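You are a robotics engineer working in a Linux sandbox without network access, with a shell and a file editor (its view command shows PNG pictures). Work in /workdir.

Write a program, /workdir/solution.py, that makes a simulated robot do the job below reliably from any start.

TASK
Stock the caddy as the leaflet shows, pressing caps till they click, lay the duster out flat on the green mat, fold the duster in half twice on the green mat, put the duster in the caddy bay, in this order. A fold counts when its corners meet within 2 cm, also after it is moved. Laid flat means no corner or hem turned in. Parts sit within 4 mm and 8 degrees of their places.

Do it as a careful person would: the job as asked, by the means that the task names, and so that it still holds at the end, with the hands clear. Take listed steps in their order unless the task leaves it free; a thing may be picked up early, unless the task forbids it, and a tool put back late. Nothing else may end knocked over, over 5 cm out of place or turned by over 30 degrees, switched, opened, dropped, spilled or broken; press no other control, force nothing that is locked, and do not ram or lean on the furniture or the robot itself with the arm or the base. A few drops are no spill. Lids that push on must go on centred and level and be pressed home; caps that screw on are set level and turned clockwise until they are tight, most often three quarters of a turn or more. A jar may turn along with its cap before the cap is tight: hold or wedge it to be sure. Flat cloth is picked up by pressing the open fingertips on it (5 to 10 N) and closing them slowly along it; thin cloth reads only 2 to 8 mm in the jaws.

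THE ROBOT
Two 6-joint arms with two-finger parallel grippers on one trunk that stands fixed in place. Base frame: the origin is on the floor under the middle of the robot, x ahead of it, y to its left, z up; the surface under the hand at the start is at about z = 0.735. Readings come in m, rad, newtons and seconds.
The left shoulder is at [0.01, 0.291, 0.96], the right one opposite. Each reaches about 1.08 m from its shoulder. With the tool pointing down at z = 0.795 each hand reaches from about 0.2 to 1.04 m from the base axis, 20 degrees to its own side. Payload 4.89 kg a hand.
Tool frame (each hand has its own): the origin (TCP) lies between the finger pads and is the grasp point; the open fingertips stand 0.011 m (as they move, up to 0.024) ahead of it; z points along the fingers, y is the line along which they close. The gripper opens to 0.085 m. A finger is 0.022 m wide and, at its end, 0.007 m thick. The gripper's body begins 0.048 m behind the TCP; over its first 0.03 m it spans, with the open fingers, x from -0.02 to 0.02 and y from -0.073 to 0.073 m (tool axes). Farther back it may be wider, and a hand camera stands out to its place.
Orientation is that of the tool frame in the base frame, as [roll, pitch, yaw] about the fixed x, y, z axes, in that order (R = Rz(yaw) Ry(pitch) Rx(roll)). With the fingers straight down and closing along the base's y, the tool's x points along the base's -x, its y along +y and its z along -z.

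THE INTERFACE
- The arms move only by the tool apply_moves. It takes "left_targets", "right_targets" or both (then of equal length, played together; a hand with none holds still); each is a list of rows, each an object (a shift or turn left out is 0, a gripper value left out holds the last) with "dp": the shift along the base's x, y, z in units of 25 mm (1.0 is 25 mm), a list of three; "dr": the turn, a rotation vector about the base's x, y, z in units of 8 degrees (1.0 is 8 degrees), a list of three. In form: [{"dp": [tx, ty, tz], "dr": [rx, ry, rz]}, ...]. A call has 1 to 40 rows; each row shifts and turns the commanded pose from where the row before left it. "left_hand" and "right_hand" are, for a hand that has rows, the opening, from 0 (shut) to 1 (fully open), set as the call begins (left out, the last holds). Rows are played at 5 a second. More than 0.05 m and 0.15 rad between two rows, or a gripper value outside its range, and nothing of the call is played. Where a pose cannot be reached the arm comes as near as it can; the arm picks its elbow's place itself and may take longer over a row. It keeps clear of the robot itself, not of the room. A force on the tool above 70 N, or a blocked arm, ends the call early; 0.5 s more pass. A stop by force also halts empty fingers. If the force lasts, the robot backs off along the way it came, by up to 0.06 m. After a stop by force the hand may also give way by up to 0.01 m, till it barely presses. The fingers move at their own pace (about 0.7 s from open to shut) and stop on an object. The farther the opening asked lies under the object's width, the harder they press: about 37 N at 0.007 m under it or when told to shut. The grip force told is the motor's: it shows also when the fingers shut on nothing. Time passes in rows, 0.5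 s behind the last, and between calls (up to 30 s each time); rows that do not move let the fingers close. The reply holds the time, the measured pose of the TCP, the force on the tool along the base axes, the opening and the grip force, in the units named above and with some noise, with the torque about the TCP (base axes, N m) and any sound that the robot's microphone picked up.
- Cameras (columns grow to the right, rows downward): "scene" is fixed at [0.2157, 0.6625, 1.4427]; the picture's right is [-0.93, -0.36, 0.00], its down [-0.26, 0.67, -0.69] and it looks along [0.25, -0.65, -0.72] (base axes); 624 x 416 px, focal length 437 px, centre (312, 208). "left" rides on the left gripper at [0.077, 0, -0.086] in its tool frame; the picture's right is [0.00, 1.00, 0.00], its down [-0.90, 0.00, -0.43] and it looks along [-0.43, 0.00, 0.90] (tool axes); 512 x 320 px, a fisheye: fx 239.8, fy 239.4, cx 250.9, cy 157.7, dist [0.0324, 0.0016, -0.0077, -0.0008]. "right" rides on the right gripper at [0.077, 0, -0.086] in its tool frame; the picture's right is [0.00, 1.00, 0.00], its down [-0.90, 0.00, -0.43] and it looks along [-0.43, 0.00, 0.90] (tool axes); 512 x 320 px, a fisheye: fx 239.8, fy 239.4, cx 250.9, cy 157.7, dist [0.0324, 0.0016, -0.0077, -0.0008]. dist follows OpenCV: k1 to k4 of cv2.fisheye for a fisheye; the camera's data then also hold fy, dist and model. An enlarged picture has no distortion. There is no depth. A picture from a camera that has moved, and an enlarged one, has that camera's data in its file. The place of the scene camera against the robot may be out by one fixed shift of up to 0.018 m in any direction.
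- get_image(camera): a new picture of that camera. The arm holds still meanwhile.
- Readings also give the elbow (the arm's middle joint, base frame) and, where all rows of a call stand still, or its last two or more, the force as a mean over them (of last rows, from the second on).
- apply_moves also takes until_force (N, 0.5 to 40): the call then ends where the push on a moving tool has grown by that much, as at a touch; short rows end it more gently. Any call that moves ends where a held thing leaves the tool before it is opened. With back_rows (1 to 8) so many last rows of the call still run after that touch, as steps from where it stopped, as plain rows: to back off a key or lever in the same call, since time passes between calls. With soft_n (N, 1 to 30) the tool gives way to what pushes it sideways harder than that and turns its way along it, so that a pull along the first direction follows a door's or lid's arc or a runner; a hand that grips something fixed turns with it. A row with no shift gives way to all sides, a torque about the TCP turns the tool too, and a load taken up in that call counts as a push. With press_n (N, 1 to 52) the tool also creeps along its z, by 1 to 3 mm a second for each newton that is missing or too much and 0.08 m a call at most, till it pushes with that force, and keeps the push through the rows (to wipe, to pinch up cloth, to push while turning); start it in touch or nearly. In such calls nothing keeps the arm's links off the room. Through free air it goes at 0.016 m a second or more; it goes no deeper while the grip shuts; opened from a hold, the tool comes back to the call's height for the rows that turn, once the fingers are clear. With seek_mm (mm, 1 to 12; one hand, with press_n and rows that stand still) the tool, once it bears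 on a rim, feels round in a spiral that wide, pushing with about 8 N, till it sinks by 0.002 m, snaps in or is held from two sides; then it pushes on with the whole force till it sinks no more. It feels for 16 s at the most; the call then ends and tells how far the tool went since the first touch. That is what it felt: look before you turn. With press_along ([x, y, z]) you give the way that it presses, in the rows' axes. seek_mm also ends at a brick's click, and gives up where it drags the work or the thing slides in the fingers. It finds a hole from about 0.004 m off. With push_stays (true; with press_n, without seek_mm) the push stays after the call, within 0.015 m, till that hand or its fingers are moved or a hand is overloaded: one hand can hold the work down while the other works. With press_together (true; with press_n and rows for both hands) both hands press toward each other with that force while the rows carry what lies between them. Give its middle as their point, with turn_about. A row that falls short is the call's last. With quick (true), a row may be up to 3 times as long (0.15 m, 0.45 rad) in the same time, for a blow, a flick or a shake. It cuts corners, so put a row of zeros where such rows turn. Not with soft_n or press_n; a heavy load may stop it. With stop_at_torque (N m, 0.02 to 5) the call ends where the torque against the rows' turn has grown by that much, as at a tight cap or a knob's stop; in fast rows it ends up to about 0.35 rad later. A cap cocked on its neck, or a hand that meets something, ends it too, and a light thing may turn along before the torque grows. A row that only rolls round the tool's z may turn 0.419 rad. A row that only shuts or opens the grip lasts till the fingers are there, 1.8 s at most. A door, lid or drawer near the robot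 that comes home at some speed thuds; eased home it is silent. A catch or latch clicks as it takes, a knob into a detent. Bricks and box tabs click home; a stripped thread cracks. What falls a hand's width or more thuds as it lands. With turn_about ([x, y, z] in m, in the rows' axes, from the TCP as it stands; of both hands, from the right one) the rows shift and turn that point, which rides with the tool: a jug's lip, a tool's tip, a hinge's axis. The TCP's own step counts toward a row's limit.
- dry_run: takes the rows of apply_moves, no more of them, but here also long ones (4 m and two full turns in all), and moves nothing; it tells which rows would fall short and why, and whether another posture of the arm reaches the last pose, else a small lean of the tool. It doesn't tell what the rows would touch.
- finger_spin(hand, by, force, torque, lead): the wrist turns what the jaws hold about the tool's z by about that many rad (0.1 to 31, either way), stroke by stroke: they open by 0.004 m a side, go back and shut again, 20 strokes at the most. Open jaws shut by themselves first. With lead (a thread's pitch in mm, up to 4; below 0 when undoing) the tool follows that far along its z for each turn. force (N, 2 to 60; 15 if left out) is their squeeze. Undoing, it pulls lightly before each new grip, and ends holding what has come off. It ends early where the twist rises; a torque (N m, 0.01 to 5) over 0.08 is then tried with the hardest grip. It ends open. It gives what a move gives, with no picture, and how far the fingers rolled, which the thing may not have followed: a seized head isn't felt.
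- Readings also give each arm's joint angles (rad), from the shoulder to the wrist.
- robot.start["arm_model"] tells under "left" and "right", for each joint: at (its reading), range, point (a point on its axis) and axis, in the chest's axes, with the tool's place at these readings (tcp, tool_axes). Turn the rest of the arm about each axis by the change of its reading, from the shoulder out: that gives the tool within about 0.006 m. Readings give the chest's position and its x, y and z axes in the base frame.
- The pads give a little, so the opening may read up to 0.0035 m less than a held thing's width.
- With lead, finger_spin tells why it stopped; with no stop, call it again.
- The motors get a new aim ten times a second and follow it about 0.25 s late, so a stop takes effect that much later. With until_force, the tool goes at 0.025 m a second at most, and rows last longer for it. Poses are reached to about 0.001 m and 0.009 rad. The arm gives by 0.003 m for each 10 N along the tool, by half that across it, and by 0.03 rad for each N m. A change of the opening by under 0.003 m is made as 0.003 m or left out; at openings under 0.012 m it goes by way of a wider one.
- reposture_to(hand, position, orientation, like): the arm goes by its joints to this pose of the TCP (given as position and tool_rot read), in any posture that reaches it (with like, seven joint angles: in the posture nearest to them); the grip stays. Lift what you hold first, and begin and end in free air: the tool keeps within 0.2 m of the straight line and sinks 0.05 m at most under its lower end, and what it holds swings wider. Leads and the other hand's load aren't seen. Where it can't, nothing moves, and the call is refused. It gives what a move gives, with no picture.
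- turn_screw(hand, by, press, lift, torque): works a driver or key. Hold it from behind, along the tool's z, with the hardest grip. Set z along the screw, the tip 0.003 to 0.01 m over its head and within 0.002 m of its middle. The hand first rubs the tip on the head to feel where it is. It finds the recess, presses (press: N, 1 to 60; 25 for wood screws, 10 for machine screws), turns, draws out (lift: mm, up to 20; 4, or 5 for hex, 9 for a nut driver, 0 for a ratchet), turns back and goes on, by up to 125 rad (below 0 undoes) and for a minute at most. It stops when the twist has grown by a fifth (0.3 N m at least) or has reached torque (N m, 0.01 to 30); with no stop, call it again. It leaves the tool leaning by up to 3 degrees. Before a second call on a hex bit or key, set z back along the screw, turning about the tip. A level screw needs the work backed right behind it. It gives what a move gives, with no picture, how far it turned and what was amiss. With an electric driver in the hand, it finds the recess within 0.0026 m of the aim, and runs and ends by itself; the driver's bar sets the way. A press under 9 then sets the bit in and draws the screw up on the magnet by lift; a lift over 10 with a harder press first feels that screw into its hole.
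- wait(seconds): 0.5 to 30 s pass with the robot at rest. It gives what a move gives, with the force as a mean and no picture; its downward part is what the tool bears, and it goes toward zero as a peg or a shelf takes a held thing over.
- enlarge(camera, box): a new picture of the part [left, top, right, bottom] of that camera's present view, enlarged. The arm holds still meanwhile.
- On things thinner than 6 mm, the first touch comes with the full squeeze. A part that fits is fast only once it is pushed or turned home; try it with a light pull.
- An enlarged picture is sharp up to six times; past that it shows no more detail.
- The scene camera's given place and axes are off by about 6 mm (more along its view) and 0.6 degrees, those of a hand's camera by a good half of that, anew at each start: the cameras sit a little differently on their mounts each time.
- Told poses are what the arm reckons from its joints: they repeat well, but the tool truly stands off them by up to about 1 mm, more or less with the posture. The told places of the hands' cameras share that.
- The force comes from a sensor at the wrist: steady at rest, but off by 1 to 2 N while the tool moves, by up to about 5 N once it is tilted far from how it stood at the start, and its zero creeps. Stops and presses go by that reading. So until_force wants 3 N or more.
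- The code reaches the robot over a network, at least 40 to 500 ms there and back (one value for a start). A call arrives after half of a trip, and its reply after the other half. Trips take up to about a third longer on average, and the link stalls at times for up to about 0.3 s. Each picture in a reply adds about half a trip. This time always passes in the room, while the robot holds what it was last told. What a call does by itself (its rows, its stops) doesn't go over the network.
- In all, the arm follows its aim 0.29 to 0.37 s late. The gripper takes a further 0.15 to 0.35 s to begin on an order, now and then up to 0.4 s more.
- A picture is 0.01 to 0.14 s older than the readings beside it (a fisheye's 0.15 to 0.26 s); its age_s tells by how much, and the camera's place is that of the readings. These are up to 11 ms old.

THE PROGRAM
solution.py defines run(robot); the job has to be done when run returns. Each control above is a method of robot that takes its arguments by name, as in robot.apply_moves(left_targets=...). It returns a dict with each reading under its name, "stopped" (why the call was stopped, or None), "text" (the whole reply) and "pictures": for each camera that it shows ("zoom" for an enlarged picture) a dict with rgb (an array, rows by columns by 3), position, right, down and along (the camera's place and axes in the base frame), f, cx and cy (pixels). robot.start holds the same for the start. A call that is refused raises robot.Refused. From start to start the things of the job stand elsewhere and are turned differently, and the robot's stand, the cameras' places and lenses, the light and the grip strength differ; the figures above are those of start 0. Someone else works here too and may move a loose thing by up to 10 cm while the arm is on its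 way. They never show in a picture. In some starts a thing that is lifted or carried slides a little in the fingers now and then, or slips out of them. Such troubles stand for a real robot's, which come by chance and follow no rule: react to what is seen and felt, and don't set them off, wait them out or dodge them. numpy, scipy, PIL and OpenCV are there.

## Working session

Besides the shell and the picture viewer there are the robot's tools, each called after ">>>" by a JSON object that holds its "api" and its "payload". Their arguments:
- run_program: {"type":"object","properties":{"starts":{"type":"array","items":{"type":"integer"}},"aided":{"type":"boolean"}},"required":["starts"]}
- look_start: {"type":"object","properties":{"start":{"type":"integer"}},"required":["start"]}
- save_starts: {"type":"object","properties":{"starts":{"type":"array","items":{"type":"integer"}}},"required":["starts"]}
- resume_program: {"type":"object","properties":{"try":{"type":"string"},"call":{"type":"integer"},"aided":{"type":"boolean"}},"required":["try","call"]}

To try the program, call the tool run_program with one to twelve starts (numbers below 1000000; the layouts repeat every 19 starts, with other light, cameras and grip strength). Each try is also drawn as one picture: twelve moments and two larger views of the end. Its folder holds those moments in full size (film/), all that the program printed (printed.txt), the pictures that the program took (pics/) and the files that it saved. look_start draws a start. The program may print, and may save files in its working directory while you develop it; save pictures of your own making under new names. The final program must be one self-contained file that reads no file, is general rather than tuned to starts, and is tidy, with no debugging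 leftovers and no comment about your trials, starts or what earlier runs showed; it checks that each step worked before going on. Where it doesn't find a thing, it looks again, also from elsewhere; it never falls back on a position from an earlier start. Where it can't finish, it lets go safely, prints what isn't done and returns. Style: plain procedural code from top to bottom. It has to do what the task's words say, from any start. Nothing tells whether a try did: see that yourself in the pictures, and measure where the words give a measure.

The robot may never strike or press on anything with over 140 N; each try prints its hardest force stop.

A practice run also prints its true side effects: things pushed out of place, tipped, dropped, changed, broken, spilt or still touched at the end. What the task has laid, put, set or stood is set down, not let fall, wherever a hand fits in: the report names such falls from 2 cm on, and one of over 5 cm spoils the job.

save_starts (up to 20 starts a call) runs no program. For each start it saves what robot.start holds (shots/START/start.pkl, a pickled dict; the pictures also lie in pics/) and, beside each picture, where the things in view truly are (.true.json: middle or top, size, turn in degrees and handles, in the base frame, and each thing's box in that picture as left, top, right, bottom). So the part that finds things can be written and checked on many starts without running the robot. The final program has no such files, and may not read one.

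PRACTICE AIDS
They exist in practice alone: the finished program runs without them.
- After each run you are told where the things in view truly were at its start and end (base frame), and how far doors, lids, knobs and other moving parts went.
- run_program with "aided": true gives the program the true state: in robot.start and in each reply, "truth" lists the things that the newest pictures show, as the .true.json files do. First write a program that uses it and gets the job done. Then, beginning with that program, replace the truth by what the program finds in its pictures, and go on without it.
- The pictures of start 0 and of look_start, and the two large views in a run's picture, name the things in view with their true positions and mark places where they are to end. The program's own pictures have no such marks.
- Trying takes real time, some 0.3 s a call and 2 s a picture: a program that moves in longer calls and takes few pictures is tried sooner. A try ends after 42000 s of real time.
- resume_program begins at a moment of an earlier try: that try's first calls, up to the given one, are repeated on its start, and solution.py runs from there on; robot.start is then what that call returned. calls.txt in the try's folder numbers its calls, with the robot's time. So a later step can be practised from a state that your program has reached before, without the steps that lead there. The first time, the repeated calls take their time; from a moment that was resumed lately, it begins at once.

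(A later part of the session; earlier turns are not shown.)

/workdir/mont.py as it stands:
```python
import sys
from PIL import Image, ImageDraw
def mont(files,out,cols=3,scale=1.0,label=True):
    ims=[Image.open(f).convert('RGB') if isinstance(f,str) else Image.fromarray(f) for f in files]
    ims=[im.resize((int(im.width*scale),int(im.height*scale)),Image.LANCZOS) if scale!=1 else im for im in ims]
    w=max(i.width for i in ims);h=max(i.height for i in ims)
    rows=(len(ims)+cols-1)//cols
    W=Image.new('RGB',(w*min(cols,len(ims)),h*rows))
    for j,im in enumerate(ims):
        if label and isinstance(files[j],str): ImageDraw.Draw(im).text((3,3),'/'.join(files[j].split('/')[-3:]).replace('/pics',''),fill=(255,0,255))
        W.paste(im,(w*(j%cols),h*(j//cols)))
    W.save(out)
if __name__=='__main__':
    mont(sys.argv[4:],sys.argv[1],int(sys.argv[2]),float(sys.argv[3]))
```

```bash
cd /workdir && cat src/p2_parts.py | tail -n +331
```

```text
    return (lowness @ ndimage.map_coordinates(busy, ((corner - points)[:, :2] / 0.003).T, order=1, cval=0.2)
            + 3 * ndimage.map_coordinates(cloth, ((corner - between)[:, :2] / 0.003).T, order=1).sum())


# ---------------------------------------------------------------- stocking the caddy

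def grip_on(name, item, yaw, lean):
    if lies(item):
        return pose(point_of(item, PARTS[name]["waist"] * UP) + 0.015 * UP, yaw, lean)
    return pose(at_height(item["place"], floor_at(item["place"]) + PARTS[name]["grip"]), yaw, lean)


def way_to_grip(name, item, plan, opening):
    """The least crowded yaw that is in reach, with a lean where the upright hand does not get there."""
    easy = easy_yaw("right", item["place"])
    turns = np.arange(-2.2, 2.21, 0.2)
    if lies(item):
        turns = [turn for turn in wrap(bearing(item["axes"][:, 2]) - easy + np.array([0.0, np.pi])) if abs(turn) < 2.7]
    outward = unit(at_height(item["place"] - [0.06, -0.42, 0.0], 0.0)) * (1 if length(item["place"][:2]) > 0.6 else -1)
    for slant in (0.0, 0.25, 0.45):
        ways = [(easy + turn, slant * np.sign(heading(easy + turn) @ outward)) for turn in turns
                if lies(item) or not slant or abs(heading(easy + turn) @ outward) > 0.7]
        ways.sort(key=lambda way: crowding(plan, grip_on(name, item, *way), opening) + 0.05 * abs(way[0] - easy))
        for way in ways[:6]:
            if reachable(*({"right": shifted(grip_on(name, item, *way), rise * UP)} for rise in (0.14, 0.07, 0.0))):
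                return way
    raise RuntimeError(f"the {name} is out of reach")


def grasp(name, item, plan):
    """Close the right hand on the part from above and lift it; returns how it sits in the tool's axes."""
    part = PARTS[name]
    opening = min(OPEN, part["width"] + 0.026)
    yaw, lean = way_to_grip(name, item, plan, opening)
    move({"right": raised(grip_on(name, item, yaw, lean), 0.90)}, jaws={"right": opening})
    stay(["right"], 1)
    item = refit([look("right", middle_of(item), 0.13)], item)
    log("hover", name, round(item["likeness"], 2), "yaw", round(yaw, 1), lean, "crowd", round(crowding(plan, grip_on(name, item, yaw, lean), opening), 2))
    log_error(name, item)
    if item["likeness"] < 0.5:
        return None
    if lies(item):
        yaw += wrap(bearing(item["axes"][:, 2]) - yaw, np.pi)
    goal = grip_on(name, item, yaw, lean)
    move({"right": raised(goal, goal[2] + (0.9 - goal[2]) * 0.7)}, step=0.02)
    there = not feel({"right": goal}, 5) and refit([look("right", middle_of(item), 0.12)], item)
    log("down", there and (round(there["likeness"], 2), ((there["place"] - item["place"]) * 1000).round(1)))
    if there and there["likeness"] > 0.45 and length(there["place"] - item["place"]) < 0.004:
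        set_jaws({"right": part["width"] - 0.008})
        log("gripped", gap("right"), bot["now"]["right_grip_force"])
        if holds_part() and gap("right") < part["width"] + 0.004:
            start = here("right")
            axes = tool_axes(start)
            own = thing(item["shape"], (item["place"] - start[:3]) @ axes * [1, 0, 1], axes.T @ item["axes"])
            kept = move({"right": shifted(start, 0.02 * UP)}, {"right": shifted(start, 0.135 * UP)}, step=0.03)
            return own if kept else None
    set_jaws({"right": opening})
    move({"right": raised(here("right"), CLEAR)})
    return None


def holds_part():
    return bot["now"]["right_grip_force"] > 4 and gap("right") > 0.012


def in_hand(own, where=None):
    where = here("right") if where is None else where
    axes = tool_axes(where)
    return thing(own["shape"], where[:3] + axes @ own["place"], axes @ own["axes"])


def check_hold(name, own):
    """Look whether the held part has slid or swung between the pads; how it sits now, or None if that is unclear."""
    held, start = in_hand(own), here("right")
    axes = tool_axes(start)
    view = look("right", middle_of(held), 0.12)
    swing = [*np.cross(axes[:, 1], held["place"] - start[:3]) * 20, *axes[:, 1]]
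    best, merit = held, likeness([view], held) + 0.04
    for freedoms, doubt in (([-SHIFT_Z], 0.0), ([-SHIFT_Z, swing], 0.08)):
        fitted = fit([view], held, freedoms, 10.0)
        log("hold", round(likeness([view], held), 2), round(likeness([view], fitted), 2), ((middle_of(fitted) - middle_of(held)) @ axes * 1000).round(1), np.degrees(Rotation.from_matrix(fitted["axes"] @ held["axes"].T).as_rotvec() @ axes[:, 1]).round(1), gap("right"))
        if likeness([view], fitted) - doubt > merit:
            best, merit = fitted, likeness([view], fitted)
    log_held(name, held)
    if merit < 0.52:
        return None
    return thing(own["shape"], (best["place"] - start[:3]) @ axes, axes.T @ best["axes"])


def pose_to_set(own, point, yaw):
    """The pose at which the held part stands upright with its foot at the point."""
    axis = own["axes"][:, 2]
    where = pose([0.0, 0.0, 0.0], yaw, np.arctan2(-axis[0], -axis[2]))
    where[:3] = point - in_hand(own, where)["place"]
    return where


def release(width):
    set_jaws({"right": width + 0.016})
    start = here("right")
    move({"right": shifted(start, 0.05 * UP)}, {"right": raised(start, CLEAR)}, step=0.03)


def clear_spots():
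    """Free places, each with a yaw, for turning a part over; the freest first."""
    spots = []
    for centre in np.array([[0.50, -0.25, TABLE], [0.48, 0.12, TABLE]]):
        plan = clutter(look_from("right", centre, 0.58, 0.0, field=1.2), centre)
        for x in np.arange(-0.12, 0.16, 0.03):
            for y in np.arange(-0.15, 0.16, 0.03):
                for yaw in np.arange(-1.5, 2.0, 0.5):
                    spot = centre + [x, y, 0.025]
                    crowd = sum(crowding(plan, pose(spot, yaw, lean), width)
                                for lean, width in ((-0.8, 0.0), (0.0, OPEN), (0.8, 0.04)))
                    spots.append((crowd + 0.1 * length(spot - centre), spot, yaw))
        spots.sort(key=lambda entry: entry[0])
        log("spots", [(round(c, 2), p.round(2), y) for c, p, y in spots[:2]])
        if spots[0][0] < 0.05:
            break
    return [(spot, yaw) for _, spot, yaw in spots[:40]]


def set_aside(name, own, spots, turn_over):
    """Set the held part down in a free place; to turn it over, grip it again aslant and give it a quarter turn."""
    part = PARTS[name]
    sense = -1 if own["axes"][0, 2] > 0.7 else 1

    def leaning(spot, yaw, lean):
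        where = pose([0.0, 0.0, 0.0], yaw, sense * lean * np.pi / 4)
        where[:3] = spot - 0.015 * tool_axes(where)[:, 2]
        return {"right": where}

    for spot, yaw in spots:
        if reachable(leaning(spot + 0.15 * UP, yaw, 0), leaning(spot, yaw, -1), leaning(spot + 0.05 * UP, yaw, 1)):
            break
    else:
        raise RuntimeError(f"there is no room to set the {name} down")
    if not move({"right": pose(at_height(spot, 0.90), yaw)}, {"right": pose(spot + 0.075 * UP, yaw)}):
        return spot
    feel({"right": pose(at_height(spot, TABLE + 0.02), yaw)}, 4)
    spot = at_height(spot, TABLE + max(0.018, part["width"] / 2 + 0.003))
    log("laid", spot.round(4), force("right"), sense)
    set_jaws({"right": part["width"] + 0.008})
    if turn_over and not play(route([leaning(spot, yaw, -k / 4) for k in range(1, 5)], turn=0.1), until_force=10):
        set_jaws({"right": part["width"] - 0.008})
        log("regrip", gap("right"))
        aloft = at_height(spot, TABLE + part["waist"] + 0.025)
        if move(*(leaning(aloft, yaw, k / 2) for k in range(-2, 3)), turn=0.1):
            feel(leaning(at_height(spot, TABLE + 0.008), yaw, 1), 4)
        log("stood", here("right")[2].round(4), force("right"))
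    set_jaws({"right": part["width"] + 0.02})
    move({"right": shifted(here("right"), 0.06 * UP - 0.04 * tool_axes(here("right"))[:, 2])},
         {"right": pose(at_height(spot, CLEAR), yaw)}, step=0.03)
    return spot


def open_end_first(item):
    """The lying cap with its axis pointing away from the end that shows the dark bore."""
    middle, easy = middle_of(item), easy_yaw("right", item["place"])
    flipped = thing(item["shape"], 2 * middle - item["place"], spin(np.pi) @ item["axes"])
    best = (0.0, item)
    for facing, other in ((item, flipped), (flipped, item)):
        toward = bearing(facing["axes"][:, 2])
        if best[0] > 0.8 or not reachable({"right": viewpoint(middle, 0.3, easy, 0.6, toward)}):
            continue
        view = look_from("right", middle, 0.3, easy, 0.6, toward, 0.35)
        facing = refit([view], facing)
        disc = np.array([[[x, y, 0.0] for x in (-0.004, -0.002, 0.0, 0.002) for y in (-0.003, 0.0, 0.003)]])
        end, side = [np.median(sample(view["colour"], project(view, points)).max(-1))
                     for points in (point_of(facing, disc), middle + 0.013 * UP + disc)]
        log("end", round(facing["likeness"], 2), round(end / side, 2))
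        best = max(best, (facing["likeness"], facing if end < 0.52 * side else other), key=lambda entry: entry[0])
    return best[1]


def pick_up(name, guess):
    """Get the part into the right hand, upright; returns how it sits there."""
    for _ in range(8):
        item, view = find(name, guess)
        guess = middle_of(item)
        plan = clutter(view, guess, item)
        if lies(item) and "onto" in PARTS[name]:
            item = open_end_first(item)
        spots = clear_spots() if lies(item) else None
        own = grasp(name, item, plan)
        if own and spots:
            guess = set_aside(name, own, spots, True)
        elif own:
            return own
    raise RuntimeError(f"the {name} can't be picked up")


def row_yaw():
    """A yaw at which the fingers close across the row of sockets."""
    easy = easy_yaw("right", bot["caddy"]["place"])
    return easy + wrap(bearing(bot["caddy"]["axes"][:, 1]) - easy, np.pi)


def hover_over_socket(name, own):
    """Carry the part over its socket and see where the caddy is now; False if the part is lost on the way."""
    for _ in range(3):
        start = here("right")
        over = pose_to_set(own, at_height(socket_point(name), 0.875), row_yaw())
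        if not move({"right": shifted(start, UP * max(0.0, over[2] - start[2]))}, {"right": over}, ease=0.3):
            return False
        stay(["right"], 1)
        if track_caddy():
            return True
        locate_caddy("right")
    raise RuntimeError("the caddy can't be made out")


def put_in(name, own):
    """Set the held part into its socket, or the held cap onto its part; False if it is lost or won't go in."""
    part = PARTS[name]
    seat = part.get("seat", 0.0)
    for aside in ((0.0, 0.0), (0.0, 0.0), (0.003, 0.0), (-0.003, 0.0), (0.0, 0.003), (0.0, -0.003)):
        own = hover_over_socket(name, own) and check_hold(name, own)
        if not own:
            return False
        log_caddy(name)
        goal = pose_to_set(own, socket_point(name, seat) + spin(row_yaw()) @ [*aside, 0.0], row_yaw())
        if not move({"right": shifted(goal, (part["lead"] + 0.012) * UP)}, step=0.03):
            return False
        feel({"right": shifted(goal, -0.004 * UP)}, 4)
        log("touch", ((here("right") - goal)[:3] * 1000).round(1), force("right"))
        for _ in range(5):
            before = here("right")[2]
            if before - goal[2] < 0.002 or not holds_part():
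                break
            stay(["right"], 4, press_n=10, soft_n=1, press_along=[0.0, 0.0, -1.0])
            log("ease", ((here("right") - goal)[:3] * 1000).round(1), force("right"))
            if before - here("right")[2] < 0.0003:
                break
        if not holds_part():
            return False
        if here("right")[2] - goal[2] < 0.45 * part["lead"]:
            release(part["width"])
            return True
    return False


def press_cap(name):
    """Push on the cap's top with the shut fingertips, harder each time, until it clicks."""
    top = pose(socket_point(name, PARTS[name]["seat"] + PARTS[name]["shape"][-1][1][:, 2].max() + 0.024), row_yaw())
    move({"right": shifted(top, 0.05 * UP)}, {"right": shifted(top, 0.014 * UP)}, jaws={"right": 0.006}, step=0.03)
    clicks = bot["clicks"]
    feel({"right": shifted(top, -0.006 * UP)}, 4)
    for newtons in (25, 35, 45, 52, 52):
        stay(["right"], 5, press_n=newtons)
        log("press", newtons, ((here("right") - top)[:3] * 1000).round(1), force("right"))
        if bot["clicks"] > clicks or here("right")[2] < top[2] - 0.005:
            break
    move({"right": shifted(here("right"), 0.05 * UP)}, step=0.03)


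def in_place(name):
    """Look across the row of sockets: does the part stand in its place?"""
    part = PARTS[name]
    easy = easy_yaw("right", bot["caddy"]["place"])
    across = easy + wrap(bearing(bot["caddy"]["axes"][:, 0]) - easy, np.pi)
    go_and_face("right", socket_point(name, 0.04), 0.30, across, 0.5)
    if not track_caddy():
        locate_caddy("right")
        go_and_face("right", socket_point(name, 0.04), 0.30, across, 0.5)
    expected = thing(part["shape"], socket_point(name, part.get("seat", 0.0)), bot["caddy"]["axes"])
    view = look("right", middle_of(expected), 0.14)
    seen = refit([view], expected)
    log("in place?", name, round(seen["likeness"], 2), ((seen["place"] - expected["place"]) * 1000).round(1))
    return seen["likeness"] > 0.5 and length(seen["place"] - expected["place"]) < 0.004


def stock_caddy():
    for name, part in PARTS.items():
        guess = None
        for _ in range(8):
            own = pick_up(name, guess)
            clicks = bot["clicks"]
            if put_in(name, own) and in_place(name):
                break
            guess = set_aside(name, own, clear_spots(), "onto" in part) if holds_part() else None
        else:
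            raise RuntimeError(f"the {name} won't go into its place")
        for _ in range(3 if "onto" in part else 0):
            press_cap(name)
            log("CLICKS", bot["clicks"] - clicks)
            if bot["clicks"] > clicks or not in_place(name):
                break
        if "onto" in part and bot["clicks"] == clicks:
            print(f"not done: the {name} did not click")
        bot["stocked"].append(name)
        log_placed(name)
```

```bash
cd /workdir && cat f2.py sv.py steps.sh lg.sh plans.py; python3 f2.py 059 | head -70
```

```text
# f2.py RUN : corner offsets (mm) along the folding steps
import sys,glob,re,numpy as np
for d in sorted(glob.glob(f'runs/{sys.argv[1]}*')):
    on=False; last=None; out=[]
    for l in open(d+'/log.txt'):
        m=re.match(r'\[(\d+) w(\d+) c(\d+)\] +(.*)',l)
        if not m: continue
        t=m[4]; w=t.split()
        if w[0]=='T' and w[1] in('view','released'):
            k=np.array(eval(t[t.index('[['):])); D=np.linalg.norm(k[:,None]-k[None],axis=-1)
            if D.max()<70:
                s=f"c{m[3]} {w[1]} top{w[3][2:]} max{D.max():.0f} nb{[round(D[i,(i+1)%4]) for i in range(4)]} {(k-[*k.mean(0)[:2].round(),737 if w[1]=='view' else k[:,2].min()]).astype(int).tolist()}"
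            elif np.sort(D.ravel())[7]<45 and D.max()>270:
                p=[(i,j) for i in range(4) for j in range(i) if D[i,j]<45]; p.sort(key=lambda q:k[q[0],0])
                s=f"c{m[3]} strip top{w[3][2:]} "+' '.join(f"{(i,j)}{(k[i]-k[j])[:2].tolist()} z{k[i,2]-737},{k[j,2]-737}" for i,j in p)
            else: on=False; continue
            on=True
            if s.split(' ',1)[1]!=last: out.append(s)
            last=s.split(' ',1)[1]
        elif on and (w[0]=='folded?' and '[' in t or w[0] in('heights','scooped','straddled','DONE')):
            s=re.sub(r' +',' ',t).replace('folded? ','F').replace('share ','').replace('.]',']').replace('. ',' ')
            if s not in out[-1]: out[-1]+=' | '+s
    print('==',d); print('\n'.join(o.replace(', ',',') for o in out))
import sys,pickle,cv2,numpy as np
from mont import mont
# sv.py cols size RUN:n,n,n RUN:n ...
cols,size=int(sys.argv[1]),int(sys.argv[2]); ims=[]
for a in sys.argv[3:]:
    run,ns=a.split(':')
    for n in ns.split(','):
        d=pickle.load(open(f'runs/{run}/views/{int(n):03d}.pkl','rb')); im=cv2.resize(cv2.imdecode(d['png'],1),(size,size),interpolation=cv2.INTER_AREA)
        cv2.putText(im,run.split('start')[-1]+':'+n,(4,14),0,0.45,(255,0,255),1); ims.append(im)
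mont(ims,'v/b.png',cols)
#!/bin/bash
# steps.sh RUNPREFIX : one line per start with the duster steps
for d in runs/$1*; do echo -n "${d##*start}: "; python3 - $d <<'P'
import sys,re
out=[];share=''
for l in open(sys.argv[1]+'/log.txt'):
    m=re.match(r'\[(\d+) w(\d+) c(\d+)\] (.*)',l)
    if not m: continue
    t=re.sub(r'np\.float64\(([^)]*)\)',r'\1',m[4]); w=t.split(); last=m
    if t.startswith('folded?'): share=w[3].lstrip('0')
    elif w[0]=='STAGE': out.append(f"|c{m[3]} {share} S{w[1]}")
    elif w[0]=='pinched': out.append('p'+','.join(str(round(float(x)*1e4)) for x in re.findall(r'\[([0-9., ]+)\]',t)[0].split(',')))
    elif w[0]=='HELD': out.append(('L' if w[2]=='True' else 'T')+w[3].lstrip('0')+'@'+m[3])
    elif w[0]=='straddled': out.append('str'+str(round(float(w[1])*1e4)))
    elif w[0]=='span': out.append('sp'+w[1][2:])
    elif w[0]=='edge': out.append(w[2])
    elif w[0]=='corner': out.append(w[3][0]+str(round(float(w[2])*1e3)))
    elif w[0]=='scooped': out.append('s'+w[1][0].upper()+str(round(float(w[-1])*1e4)))
    elif w[0] in('STOP','TROUBLE','DONE','FAILED'): out.append(w[0]+m[3])
    elif w[0]=='SPREAD': out.append('SPREAD'+w[1])
print(' '.join(out),f"t{last[1]} w{int(last[2])//60}m")
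P
done
#!/bin/bash
# lg.sh RUNGLOB PATTERN [maxlines]
for d in runs/$1*; do echo "== $d"; grep -E "$2" $d/log.txt | sed -E 's/np.False_/U/g; s/np.True_/L/g; s/np.float(64|32)//g; s/array//g; s/ +/ /g; s/\[ /[/g; s/ \]/]/g; s/^\[([0-9]+) w[0-9]+ (c[0-9]+)\]/\2/' | cut -c1-${W:-170} | tail -${3:-60}; done
import sys,glob,re,cv2,numpy as np
# plans.py cols size RUN[:from-to] ... -> v/b.png : cropped plan views
cols,size=int(sys.argv[1]),int(sys.argv[2]); tiles=[]
for a in sys.argv[3:]:
    r,_,rg=a.partition(':'); lo,hi=(map(int,rg.split('-')) if rg else (0,99999))
    fs=sorted(glob.glob(f'runs/{r}/plan_*.png'),key=lambda f:int(re.findall(r'(\d+)\.png',f)[0]))
    for f in fs:
        n=int(re.findall(r'(\d+)\.png',f)[0])
        if not lo<=n<=hi: continue
        im=cv2.resize(cv2.imread(f)[70:530,70:530],(size,size),interpolation=cv2.INTER_AREA)
        cv2.putText(im,f"{r.split('start')[1]}:{n}",(3,14),0,0.5,(255,255,255),1); tiles.append(im)
while len(tiles)%cols: tiles.append(np.zeros_like(tiles[0]))
cv2.imwrite('v/b.png',np.vstack([np.hstack(tiles[i:i+cols]) for i in range(0,len(tiles),cols)]))
== runs/059_start13
c307 strip top75 (1,0)[0,0] z1,3 (3,2)[-2,-3] z13,1 | F1 0.5 [-1 -1 -1 1] [3 1 1 4] -2 3 | heights [-2 8] | scooped right 2 0.0 0.0006 0.0023 | straddled 0.0027 0.0023
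c350 released top847 max26 nb[16,17,10,20] [[9,-10,16],[-4,0,15],[-3,7,0],[-4,4,9]]
c361 view top76 max28 nb[15,15,10,27] [[12,-13,4],[1,-3,8],[-5,9,1],[-6,6,10]] | F2 0.25 [-7 0 3 14] [ 4 5 2 16] -4 11
== runs/059_start14

== runs/059_start17

== runs/059_start18
c348 strip top751 (3,2)[-2,-4] z7,14 (1,0)[-3,-8] z11,1 | F1 0.5 [-0 0 0 3] [1 1 6 3] -3 3 | heights [ 6 10] | scooped right 2 0.0 0.0005 0.0019 | straddled 0.003 0.0019
c391 released top846 max25 nb[6,20,15,22] [[0,7,0],[1,3,4],[6,-7,20],[-8,-2,19]]
c402 view top756 max31 nb[3,28,17,27] [[-7,12,1],[-6,9,2],[11,-13,7],[1,-7,19]] | F2 0.26 [-4 2 3 13] [ 6 0 19 1] -3 13
== runs/059_start26
c477 strip top75 (3,2)[0,-3] z4,5 (1,0)[-3,-7] z5,4 | F1 0.5 [-1 -1 0 0] [6 1 3 6] -3 4 | heights [-1 -2] | scooped right 2 0.0 0.0003 0.0026 | straddled 0.0026 0.0026
c522 released top849 max33 nb[6,29,10,26] [[8,7,0],[4,3,2],[-5,-5,28],[-7,-5,18]]
c533 view top765 max29 nb[6,26,13,19] [[1,11,2],[-4,7,3],[4,-16,11],[-1,-4,14]] | F2 0.24 [-11 -3 2 11] [6 4 5 3] -3 9 | heights [ -3 -26] | scooped right 4 0.0 0.0001 0.0023
c578 view top769 max35 nb[7,35,13,25] [[-9,12,5],[-14,7,7],[13,-15,10],[9,-3,13]] | F2 0.24 [-10 -5 0 17] [ 2 9 3 10] -3 9
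== runs/059_start30
c251 strip top752 (3,0)[2,-3] z1,2 (2,1)[7,7] z1,15 | F1 0.5 [-1 1 -1 0] [1 1 6 3] -4 4 | heights [ 7 -2] | scooped right 2 0.0 0.0008 0.0019 | straddled 0.003 0.0019
c295 released top843 max18 nb[5,13,18,11] [[3,-4,13],[0,-1,11],[4,4,0],[-7,1,14]]
c306 view top756 max18 nb[15,13,14,12] [[6,-9,8],[-4,2,12],[0,7,1],[-2,-1,12]] | F2 0.25 [-6 -0 0 7] [3 5 8 2] -3 6 | heights [ 6 12] | scooped right 4 0.0 0.0008 0.0041
c351 view top762 max23 nb[17,18,19,9] [[9,-6,10],[-4,1,19],[-4,12,5],[0,-6,11]] | F2 0.25 [-5 -4 3 8] [ 1 6 12 4] -2 8 | heights [-26] | DONE
== runs/059_start5
c261 strip top75 (1,0)[-1,-1] z4,2 (3,2)[0,-2] z7,9 | F1 0.5 [-1 -1 -3 2] [1 1 6 4] -5 4 | heights [4 1] | scooped right 2 0.0 -0.0 0.0109
c295 strip top751 (1,0)[-1,-3] z4,3 (3,2)[0,-2] z7,9 | F1 0.49 [-3 -1 -5 1] [2 1 7 5] -4 3 | scooped right 2 0.0 0.0002 0.0109
c314 strip top751 (1,0)[-1,-2] z4,2 (3,2)[0,-2] z7,9 | F1 0.49 [-5 -0 -3 -0] [3 1 7 4] -4 4 | scooped right 2 0.0 -0.0 0.0053
c333 strip top751 (1,0)[-2,-6] z3,3 (3,2)[0,-2] z7,9 | F1 0.49 [-5 -0 -5 0] [5 0 7 5] -3 5 | scooped right 2 0.0 0.0001 0.0112
c352 strip top752 (1,0)[0,-1] z4,2 (3,2)[0,-2] z7,9 | F1 0.49 [-5 -0 -2 -2] [4 0 6 3] -3 3
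== runs/059_start6
c276 strip top75 (1,0)[2,3] z1,1 (3,2)[-7,-2] z13,1 | F1 0.49 [-2 -1 -2 2] [9 1 0 6] -5 6 | heights [7 8] | scooped right 2 0.0 0.0006 0.002 | straddled 0.0092 0.002
== runs/059_start8
c373 strip top751 (2,1)[-1,6] z1,3 (3,0)[-9,-2] z1,13 | F1 0.5 [-2 0 -2 -1] [1 1 4 3] -4 3 | heights [10 -4] | scooped right 2 0.0 -0.0 0.0025 | straddled 0.0025 0.0025
c417 released top847 max36 nb[36,29,20,3] [[6,6,2],[-5,-19,26],[-6,8,15],[6,4,0]]
c428 view top761 max38 nb[38,35,17,3] [[1,11,3],[2,-27,9],[-3,7,17],[1,9,1]] | F2 0.25 [-11 -6 1 21] [ 1 12 2 0] -6 6
== runs/059_start9
c390 strip top75 (3,0)[3,-2] z3,1 (2,1)[11,6] z12,1 | F1 0.5 [-2 0 -3 1] [3 1 1 3] -3 2 | heights [-10 8] | scooped right 2 0.0 0.0006 0.0009
c424 strip top756 (3,0)[3,-2] z3,1 (2,1)[11,6] z12,1 | F1 0.48 [-3 -1 -6 -0] [ 4 16 1 3] -4 13
```

```bash
cd /workdir && ls runs | tail -14; nproc; ls runs/059_start13 | head -50; ls runs/058*/ | head -40
```

```text
057_start44
057_start51
057_start52
058_start0
059_start13
059_start14
059_start17
059_start18
059_start26
059_start30
059_start5
059_start6
059_start8
059_start9
2
calls.txt
film
film.png
log.txt
mat_029.png
pics
plan_089.png
plan_110.png
plan_120.png
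plan_169.png
plan_196.png
plan_205.png
plan_236.png
plan_266.png
plan_279.png
plan_307.png
plan_313.png
plan_361.png
plan_381.png
plan_391.png
plan_427.png
plan_437.png
plan_457.png
plan_467.png
plan_503.png
plan_530.png
plan_579.png
plan_589.png
printed.txt
side_318.png
side_322.png
solution.py
views
calls.txt
film
film.png
log.txt
peek_022.png
pics
plan_015.png
plan_035.png
printed.txt
solution.py
views
```

```bash
cd /workdir && cat > pk.py <<'E'
import sys,cv2,numpy as np
from mont import mont
# pk.py cols size half RUN:n ... : plan views cropped round the yellow
cols,size,half=map(int,sys.argv[1:4]); ims=[]
for a in sys.argv[4:]:
    r,ns=a.split(':')
    for n in ns.split(','):
        im=cv2.imread(f'runs/{r}/plan_{int(n):03d}.png'); h=cv2.cvtColor(im,cv2.COLOR_BGR2HSV)
        m=(h[...,0]>19)&(h[...,0]<32)&(h[...,1]>140); c=np.median(np.argwhere(m),0).astype(int)
        im=cv2.copyMakeBorder(im,half,half,half,half,0)[c[0]:c[0]+2*half,c[1]:c[1]+2*half]
        im=cv2.resize(im,(size,size),interpolation=cv2.INTER_CUBIC); cv2.putText(im,r.split('start')[-1]+':'+n,(4,14),0,0.45,(255,0,255),1); ims.append(im)
mont(ims,'v/b.png',cols)
E
python3 pk.py 4 330 110 059_start13:361 059_start18:402 059_start26:533,578 059_start30:306,351 059_start8:428 059_start6:332
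```

```text
(no output)
```

View /workdir/v/b.png

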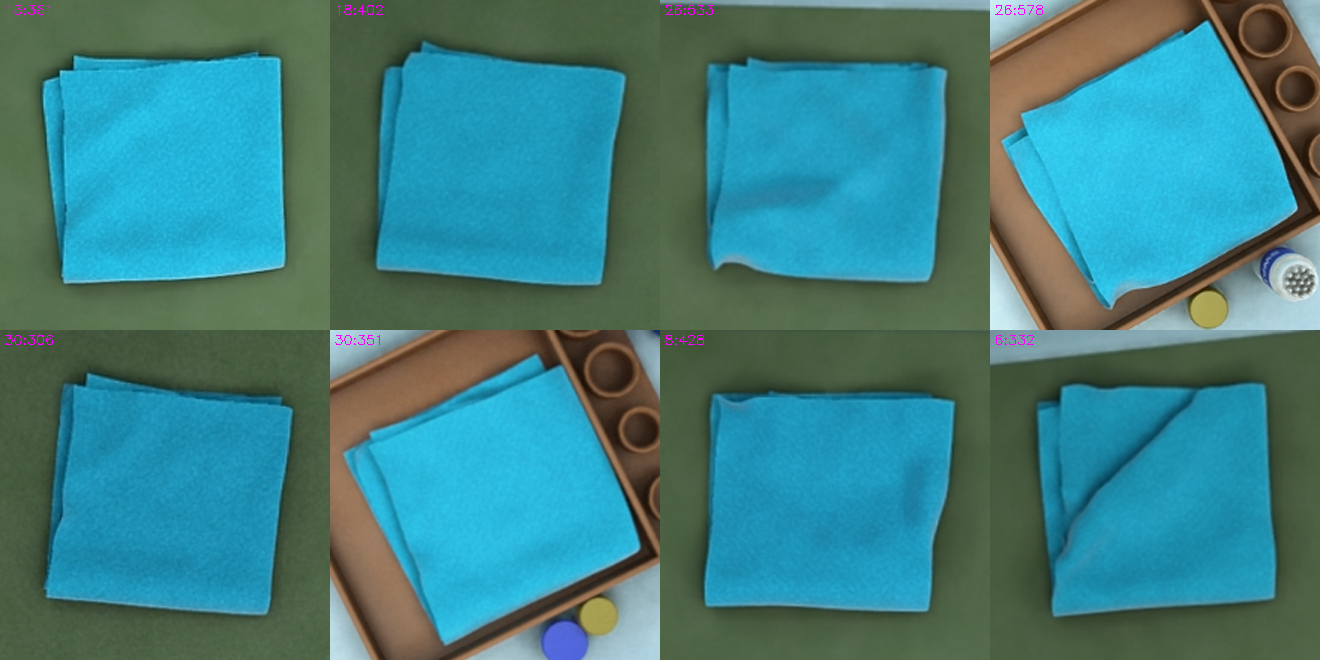

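```bash
cd /workdir && for s in 13 18 26 30 8 6; do echo == $s; grep -E " T (stood|straddled|placed|released)" runs/059_start$s/log.txt | head -4 | cut -c1-150; done; ls runs/058_start0/; cat runs/058_start0/log.txt | cut -c1-200; cat src/m_scoop049.py
```

```text
== 13
[556 w1930 c336]  T stood 0.4 0.846 [[-87, 79, -102], [-88, 74, -105], [205, 112, -112], [202, 110, -101]]
[566 w1988 c343]  T straddled 0.4 0.846 [[-14, 21, -18], [-20, 10, -21], [264, 45, -33], [263, 43, -23]]
[574 w2032 c346]  T placed 0.26 0.847 [[16, 17, -18], [8, 21, -24], [15, 22, -34], [14, 19, -24]]
[581 w2069 c350]  T released 0.26 0.847 [[13, -11, -146], [0, -1, -147], [1, 6, -162], [0, 3, -153]]
== 18
[729 w2400 c377]  T stood 0.4 0.845 [[218, 83, -112], [214, 76, -102], [-72, 95, -96], [-74, 86, -96]]
[750 w2480 c384]  T straddled 0.39 0.845 [[268, 7, -33], [266, -1, -23], [-15, 18, -18], [-15, -1, -21]]
[758 w2520 c387]  T placed 0.25 0.846 [[16, 20, -34], [19, 17, -33], [18, 15, -19], [-4, 16, -18]]
[765 w2550 c391]  T released 0.24 0.846 [[-1, 5, -162], [0, 1, -158], [5, -9, -142], [-9, -4, -143]]
== 26
[893 w3743 c506]  T stood 0.4 0.849 [[214, 91, -109], [209, 85, -109], [-78, 76, -90], [-76, 76, -98]]
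[909 w3848 c515]  T straddled 0.38 0.849 [[271, 17, -31], [266, 11, -31], [-13, 13, -10], [-9, 9, -21]]
[916 w3907 c518]  T placed 0.25 0.848 [[25, 21, -34], [22, 20, -32], [13, 11, -9], [11, 9, -21]]
[922 w3953 c522]  T released 0.26 0.849 [[17, 14, -162], [13, 10, -160], [4, 2, -134], [2, 2, -144]]
== 30
[521 w1777 c280]  T stood 0.4 0.844 [[-76, 89, -104], [213, 71, -98], [221, 78, -112], [-75, 85, -105]]
[533 w1845 c288]  T straddled 0.39 0.844 [[-15, 20, -28], [266, -6, -20], [274, 1, -35], [-16, 11, -27]]
[541 w1892 c291]  T placed 0.26 0.843 [[22, 4, -23], [19, 11, -23], [23, 17, -34], [8, 17, -28]]
[547 w1929 c295]  T released 0.26 0.843 [[9, -2, -149], [6, 1, -151], [10, 6, -162], [-1, 3, -148]]
== 8
[735 w2442 c402]  T stood 0.43 0.847 [[212, 91, -99], [-74, 63, -89], [-81, 88, -111], [205, 89, -111]]
[747 w2492 c410]  T straddled 0.4 0.847 [[268, 18, -22], [-3, 4, -9], [-4, 22, -33], [262, 15, -34]]
[754 w2537 c413]  T placed 0.25 0.847 [[22, 18, -33], [3, 2, -8], [21, 19, -28], [22, 16, -34]]
[760 w2564 c417]  T released 0.25 0.847 [[10, 6, -160], [-1, -19, -136], [-2, 8, -147], [10, 4, -162]]
== 6
[532 w1814 c305]  T stood 0.41 0.847 [[-89, 70, -101], [-88, 73, -103], [204, 115, -112], [196, 112, -100]]
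[544 w1877 c314]  T straddled 0.4 0.847 [[-24, 8, -21], [-20, 10, -27], [270, 50, -34], [262, 47, -22]]
[551 w1918 c317]  T placed 0.28 0.847 [[19, 19, -17], [-94, -14, -29], [23, 23, -35], [17, 21, -25]]
[556 w1946 c321]  T released 0.29 0.847 [[10, 11, -147], [-101, -22, -156], [16, 14, -162], [10, 12, -152]]
calls.txt
film
film.png
log.txt
peek_022.png
pics
plan_015.png
plan_035.png
printed.txt
solution.py
views
[387 w1437 c15]  T view 0.52 0.753 [[324, 182, 744], [330, 181, 748], [620, 196, 753], [614, 197, 747]]
[387 w1437 c15]  SPREAD before 296 [7, 290, 9, 290] [[-148, -7, -4], [-142, -8, 0], [148, 7, 5], [142, 8, -1]]
[387 w1437 c15] folded? 1 share 0.51 [0. 2. 4. 4.] [2. 0. 1. 7.] -2 4
[412 w1495 c27] scooped right 2 0.0 0.0003 0.0099
[429 w1520 c35]  T view 0.53 0.753 [[324, 182, 744], [330, 178, 747], [619, 195, 753], [614, 197, 747]]
[429 w1520 c35]  SPREAD after 295 [8, 290, 8, 290] [[-148, -6, -4], [-142, -10, -1], [147, 7, 5], [142, 9, -1]]
[429 w1520 c35] folded? 2 share 0.49
[429 w1520 c35] folded? 2 share 0.49
def lower_tip(point, inward, lean, opening, yaw):
    where = np.array([0.0, 0.0, 0.0, yaw, *(lean * inward[:2])])
    across = np.sin(lean) * UP + np.cos(lean) * inward
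    return shifted(where, point + opening / 2 * across - (0.024 - 0.013 * (opening / OPEN) ** 2.7) * tool_axes(where)[:, 2])
def pk(hand, size=0.12): log_picture("peek", np.rot90(look(hand, fingertips(here(hand)), size)["rgb"], 2))
def T(tag):
    bot["robot"].get_image(camera="scene"); log(" T", tag, np.round(np.array(TRUTH["duster"]["own_corners"]) * 1000).astype(int).tolist(), [np.round(fingertips(here(h)) * 1000).astype(int).tolist() for h in SIDE])
def scoop(edges, wide=0.055, first=0.08, last=0.7):
    def at(reach, height, lean, opening=wide):
        return {h: lower_tip(edge + reach * inward + (floors[h] + height) * UP, inward, lean, opening, grip_across(edge, inward, 0.0)[3]) for h, (edge, inward) in edges.items()}
    floors = dict.fromkeys(edges, 0.0)
    move(at(-0.015, 0.13, first), at(-0.015, 0.012, first), jaws=dict.fromkeys(edges, wide))
    for h in edges:
        feel({h: at(-0.015, -0.006, first)[h]}, 3)
        floors[h] = here(h)[2] - at(0, 0, first)[h][2]
        log("floor", round(floors[h], 4), force(h), bot["now"][h + "_wrist_torque"])
    h = next(iter(edges))
    play(route([at(0.005, 0.0, first)], step=0.004), press_n=3)
    play(route([at(0.011, 0.006, first), at(0.016, 0.011, 0.35), at(0.017, 0.012, last)], step=0.003, turn=0.09)); pk(h); T("flicked")
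    for opening in np.linspace(wide, 0.0, 5)[1:]:
        play(route([at(0.017, 0.012, last, opening)]), dict.fromkeys(edges, opening))
    stay(list(edges), 2); move(at(0.01, 0.012, last, 0.0)); pk(h); T("shut"); log("gap", [gap(h) for h in edges])
def run(robot):
    robot = setup(robot)
    try:
        rim = close_view(mat_point(0, 0)); ahead = heading(bot["mat"]["yaw"])
        near, far, along = midline(rim, ahead); hem, fold, inward = midline(rim, np.cross(ahead, UP))
        half = length(far - near) / 2 - 0.02; move({"left": parked("left")})
        edges = {"left": (hem - half * along, inward), "right": (fold - half * along, -inward)}
        for h in ("right", "left"): scoop({h: edges[h]})
        g = {h: here(h) for h in SIDE}
        def over(s, height, roll):
            return {h: on_tips(e + 2 * half * s * along + 0.009 * i + height * UP, g[h][3] + SIDE[h] * roll, g[h][4:] * (1 + 3 * max(0, height - 0.02))) for h, (e, i) in edges.items()}
        stops = [over(0.05, 0.04, 0.4), over(0.25, 0.085, 1.2), over(0.5, 0.115, 1.7), over(0.8, 0.07, 2.3), over(1.0, 0.03, 2.6), over(1.0, 0.02, 2.6)]
        log("reach", reachable(*stops))
        move(*stops[:3], step=0.015); pk("left", 0.3); T("top")
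        move(*stops[3:], step=0.015); pk("left", 0.15); T("placed")
        set_jaws({h: 0.014 for h in SIDE})
        move({h: shifted(here(h), -0.03 * edges[h][1] + 0.012 * UP) for h in SIDE}, step=0.008); pk("left"); T("off")
        rim = close_view(mat_point(0.05, -0.03)); spread_log("two")
        frame = frame_of(rim); N = at_height(frame[np.argmin(frame.sum(1))], MAT_TOP); inw = unit(at_height(frame.mean(0), MAT_TOP) - N)
        N = N + inw * ((rim - N[:2]) @ inw[:2]).min()
        move({"left": parked("left")})
        scoop({"right": (N, inw)}, 0.07, 0.12); g = here("right")
        bay = np.array(TRUTH["caddy bay"]["top"])
        def at(p): return {"right": on_tips(p, g[3], g[4:])}
        move(at(N + 0.05 * UP), at(bay + 0.04 * inw + 0.05 * UP), at(bay - 0.06 * inw + 0.045 * UP), at(bay - 0.09 * inw + 0.03 * UP), step=0.012); pk("right", 0.25); T("in")
        set_jaws({"right": 0.014}); move({"right": shifted(here("right"), -0.05 * tool_axes(here("right"))[:, 2])}, step=0.01)
        close_view(bay); spread_log("bay")
    except Exception:
        log(traceback.format_exc()[-600:])
```

View /workdir/runs/058_start0/peek_022.png

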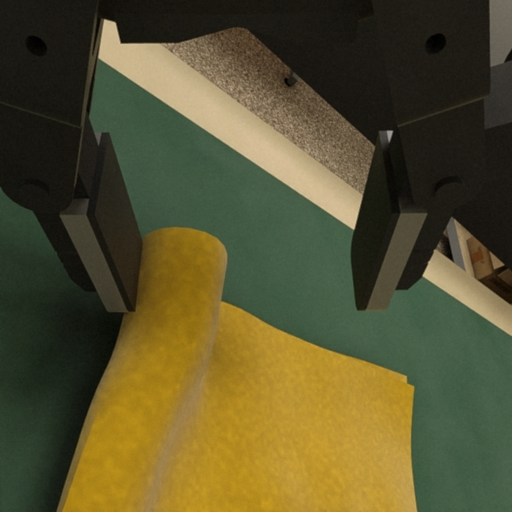

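```bash
cd /workdir && (python3 f2.py 056; python3 f2.py 057) | grep -v '^$' | sed -E 's/ \| heights \[[^]]*\]//g; s/scooped (r|l)[a-z]+ ([24]) [-0-9.]+ [-0-9.]+/s\1\2/g' | cut -c1-175
```

```text
== runs/056_start0
c887 strip top772 (3,2)[6,0] z4,1 (1,0)[-12,-1] z15,35 | F1 0.49 [-4 1 -1 1] [7 1 1 7] -4 6
== runs/056_start22
c723 strip top753 (1,0)[-2,2] z1,16 (3,2)[-4,-4] z10,1 | F1 0.5 [-1 1 -3 2] [6 1 1 3] -3 4 | sr2 0.002 | sl2 0.002
c757 view top761 max16 nb[13,11,10,16] [[8,-2,3],[-3,-3,9],[3,1,1],[-7,2,1]] | F2 0.24 [-4 -4 -0 2] [3 2 3 7] -3 5 | sr4 0.0052
c787 view top771 max17 nb[13,11,7,17] [[9,1,7],[-1,-3,14],[-2,4,5],[-8,0,6]] | F2 0.24 [-7 -6 -1 1] [ 2 4 0 11] -6 7 | DONE
== runs/056_start23
== runs/056_start25
== runs/056_start32
== runs/056_start33
== runs/056_start35
c636 strip top767 (1,0)[-20,22] z30,14 (3,2)[-5,-1] z10,16 | F1 0.5 [-1 0 -2 1] [2 0 5 7] -3 6 | sr2 0.0087 | sl2 0.0028
c681 strip top766 (1,0)[-23,-2] z29,21 (3,2)[-3,-2] z10,15 | F1 0.44 [-23 12 -24 -4] [14 14 2 8] -11 12
c706 strip top761 (1,0)[-19,-2] z6,13 (3,2)[3,1] z8,13
== runs/056_start37
c703 strip top748 (1,0)[4,-3] z3,1 (3,2)[-2,0] z1,5 | F1 0.5 [-1 1 1 1] [1 1 7 4] -3 5 | sr2 0.0024 | sl2 0.0018
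c739 strip top771 (1,0)[2,-10] z2,1 (3,2)[1,-2] z1,5 | F1 0.44 [ -9 10 -44 18] [ 9 24 1 17] -19 12
== runs/057_start21
== runs/057_start26
== runs/057_start27
c688 strip top755 (3,2)[4,-5] z18,7 (1,0)[-1,-7] z2,2 | F1 0.5 [-2 -0 -2 0] [0 1 9 4] -4 5 | sr2 0.0051
c722 strip top755 (3,2)[3,-9] z18,7 (1,0)[0,-7] z4,4 | F1 0.43 [ -6 -1 -37 -36] [4 0 7 4] -2 4
== runs/057_start29
c560 strip top778 (2,1)[-22,22] z2,1 (3,1)[20,-9] z1,1
c913 strip top754 (3,2)[20,5] z6,7 (1,0)[-23,6] z17,3 | F1 0.5 [-2 -1 -1 18] [ 6 2 19 8] -2 14
c1084 strip top753 (2,1)[-13,7] z1,16 (3,0)[-2,-1] z5,7 | F1 0.5 [-1 0 -1 1] [1 3 3 4] -3 3 | sr2 0.0019 | sl2 0.0015
c1129 strip top752 (2,1)[-11,1] z1,15 (3,0)[-2,-1] z5,7 | F1 0.48 [-3 -2 -5 -2] [2 3 3 5] -1 4 | sr2 0.0025 | sl2 0.0031
c1167 view top765 max22 nb[10,13,22,3] [[-1,8,6],[-1,-2,5],[4,-13,9],[-3,7,4]] | F2 0.24 [-8 -8 4 10] [ 6 4 10 0] -4 8 | sr4 0.0037
c1208 view top767 max34 nb[23,12,34,4] [[-7,12,11],[3,-9,10],[14,-13,14],[-10,11,9]] | F2 0.25 [-12 -2 7 19] [ 3 5 15 4] -2 13
== runs/057_start30
== runs/057_start31
== runs/057_start34
== runs/057_start36
c881 view top791 max64 nb[49,21,58,54] [[26,-21,23],[9,24,13],[-11,26,7],[-25,-30,7]]
== runs/057_start42
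c722 strip top745 (3,0)[7,0] z1,3 (2,1)[4,-2] z1,2 | F1 0.5 [-1 -1 -0 3] [6 3 1 8] -3 5 | sr2 0.0029 | sl2 0.0009
c767 strip top753 (3,0)[5,-1] z1,2 (2,1)[6,-1] z1,3 | F1 0.47 [-13 1 -5 1] [4 0 9 7] -1 6 | sr2 0.0029 | sl2 0.0
c801 strip top754 (3,0)[20,13] z1,4 (2,1)[12,-2] z3,3 | F1 0.46 [-15 3 -8 6] [ 8 1 9 21] -3 15
== runs/057_start44
c611 strip top767 (3,0)[-8,-13] z14,4 (3,1)[-37,9] z14,6 (1,0)[29,-22] z6,4
== runs/057_start51
c665 strip top76 (1,0)[13,-10] z1,1 (3,2)[6,-6] z23,1 | F1 0.5 [-2 1 -1 0] [7 0 1 8] -2 4 | sr2 0.0023 | sl2 0.0097
c710 strip top76 (1,0)[8,-9] z2,2 (3,2)[5,-6] z23,1 | F1 0.48 [-5 -0 -4 -3] [11 1 1 7] -3 7 | sr2 0.0023 | sl2 0.004
c750 strip top767 (1,0)[6,-7] z1,1 (3,2)[2,-4] z19,1 | F1 0.45 [ -7 5 -42 13] [10 14 1 12] -19 9
== runs/057_start52
```

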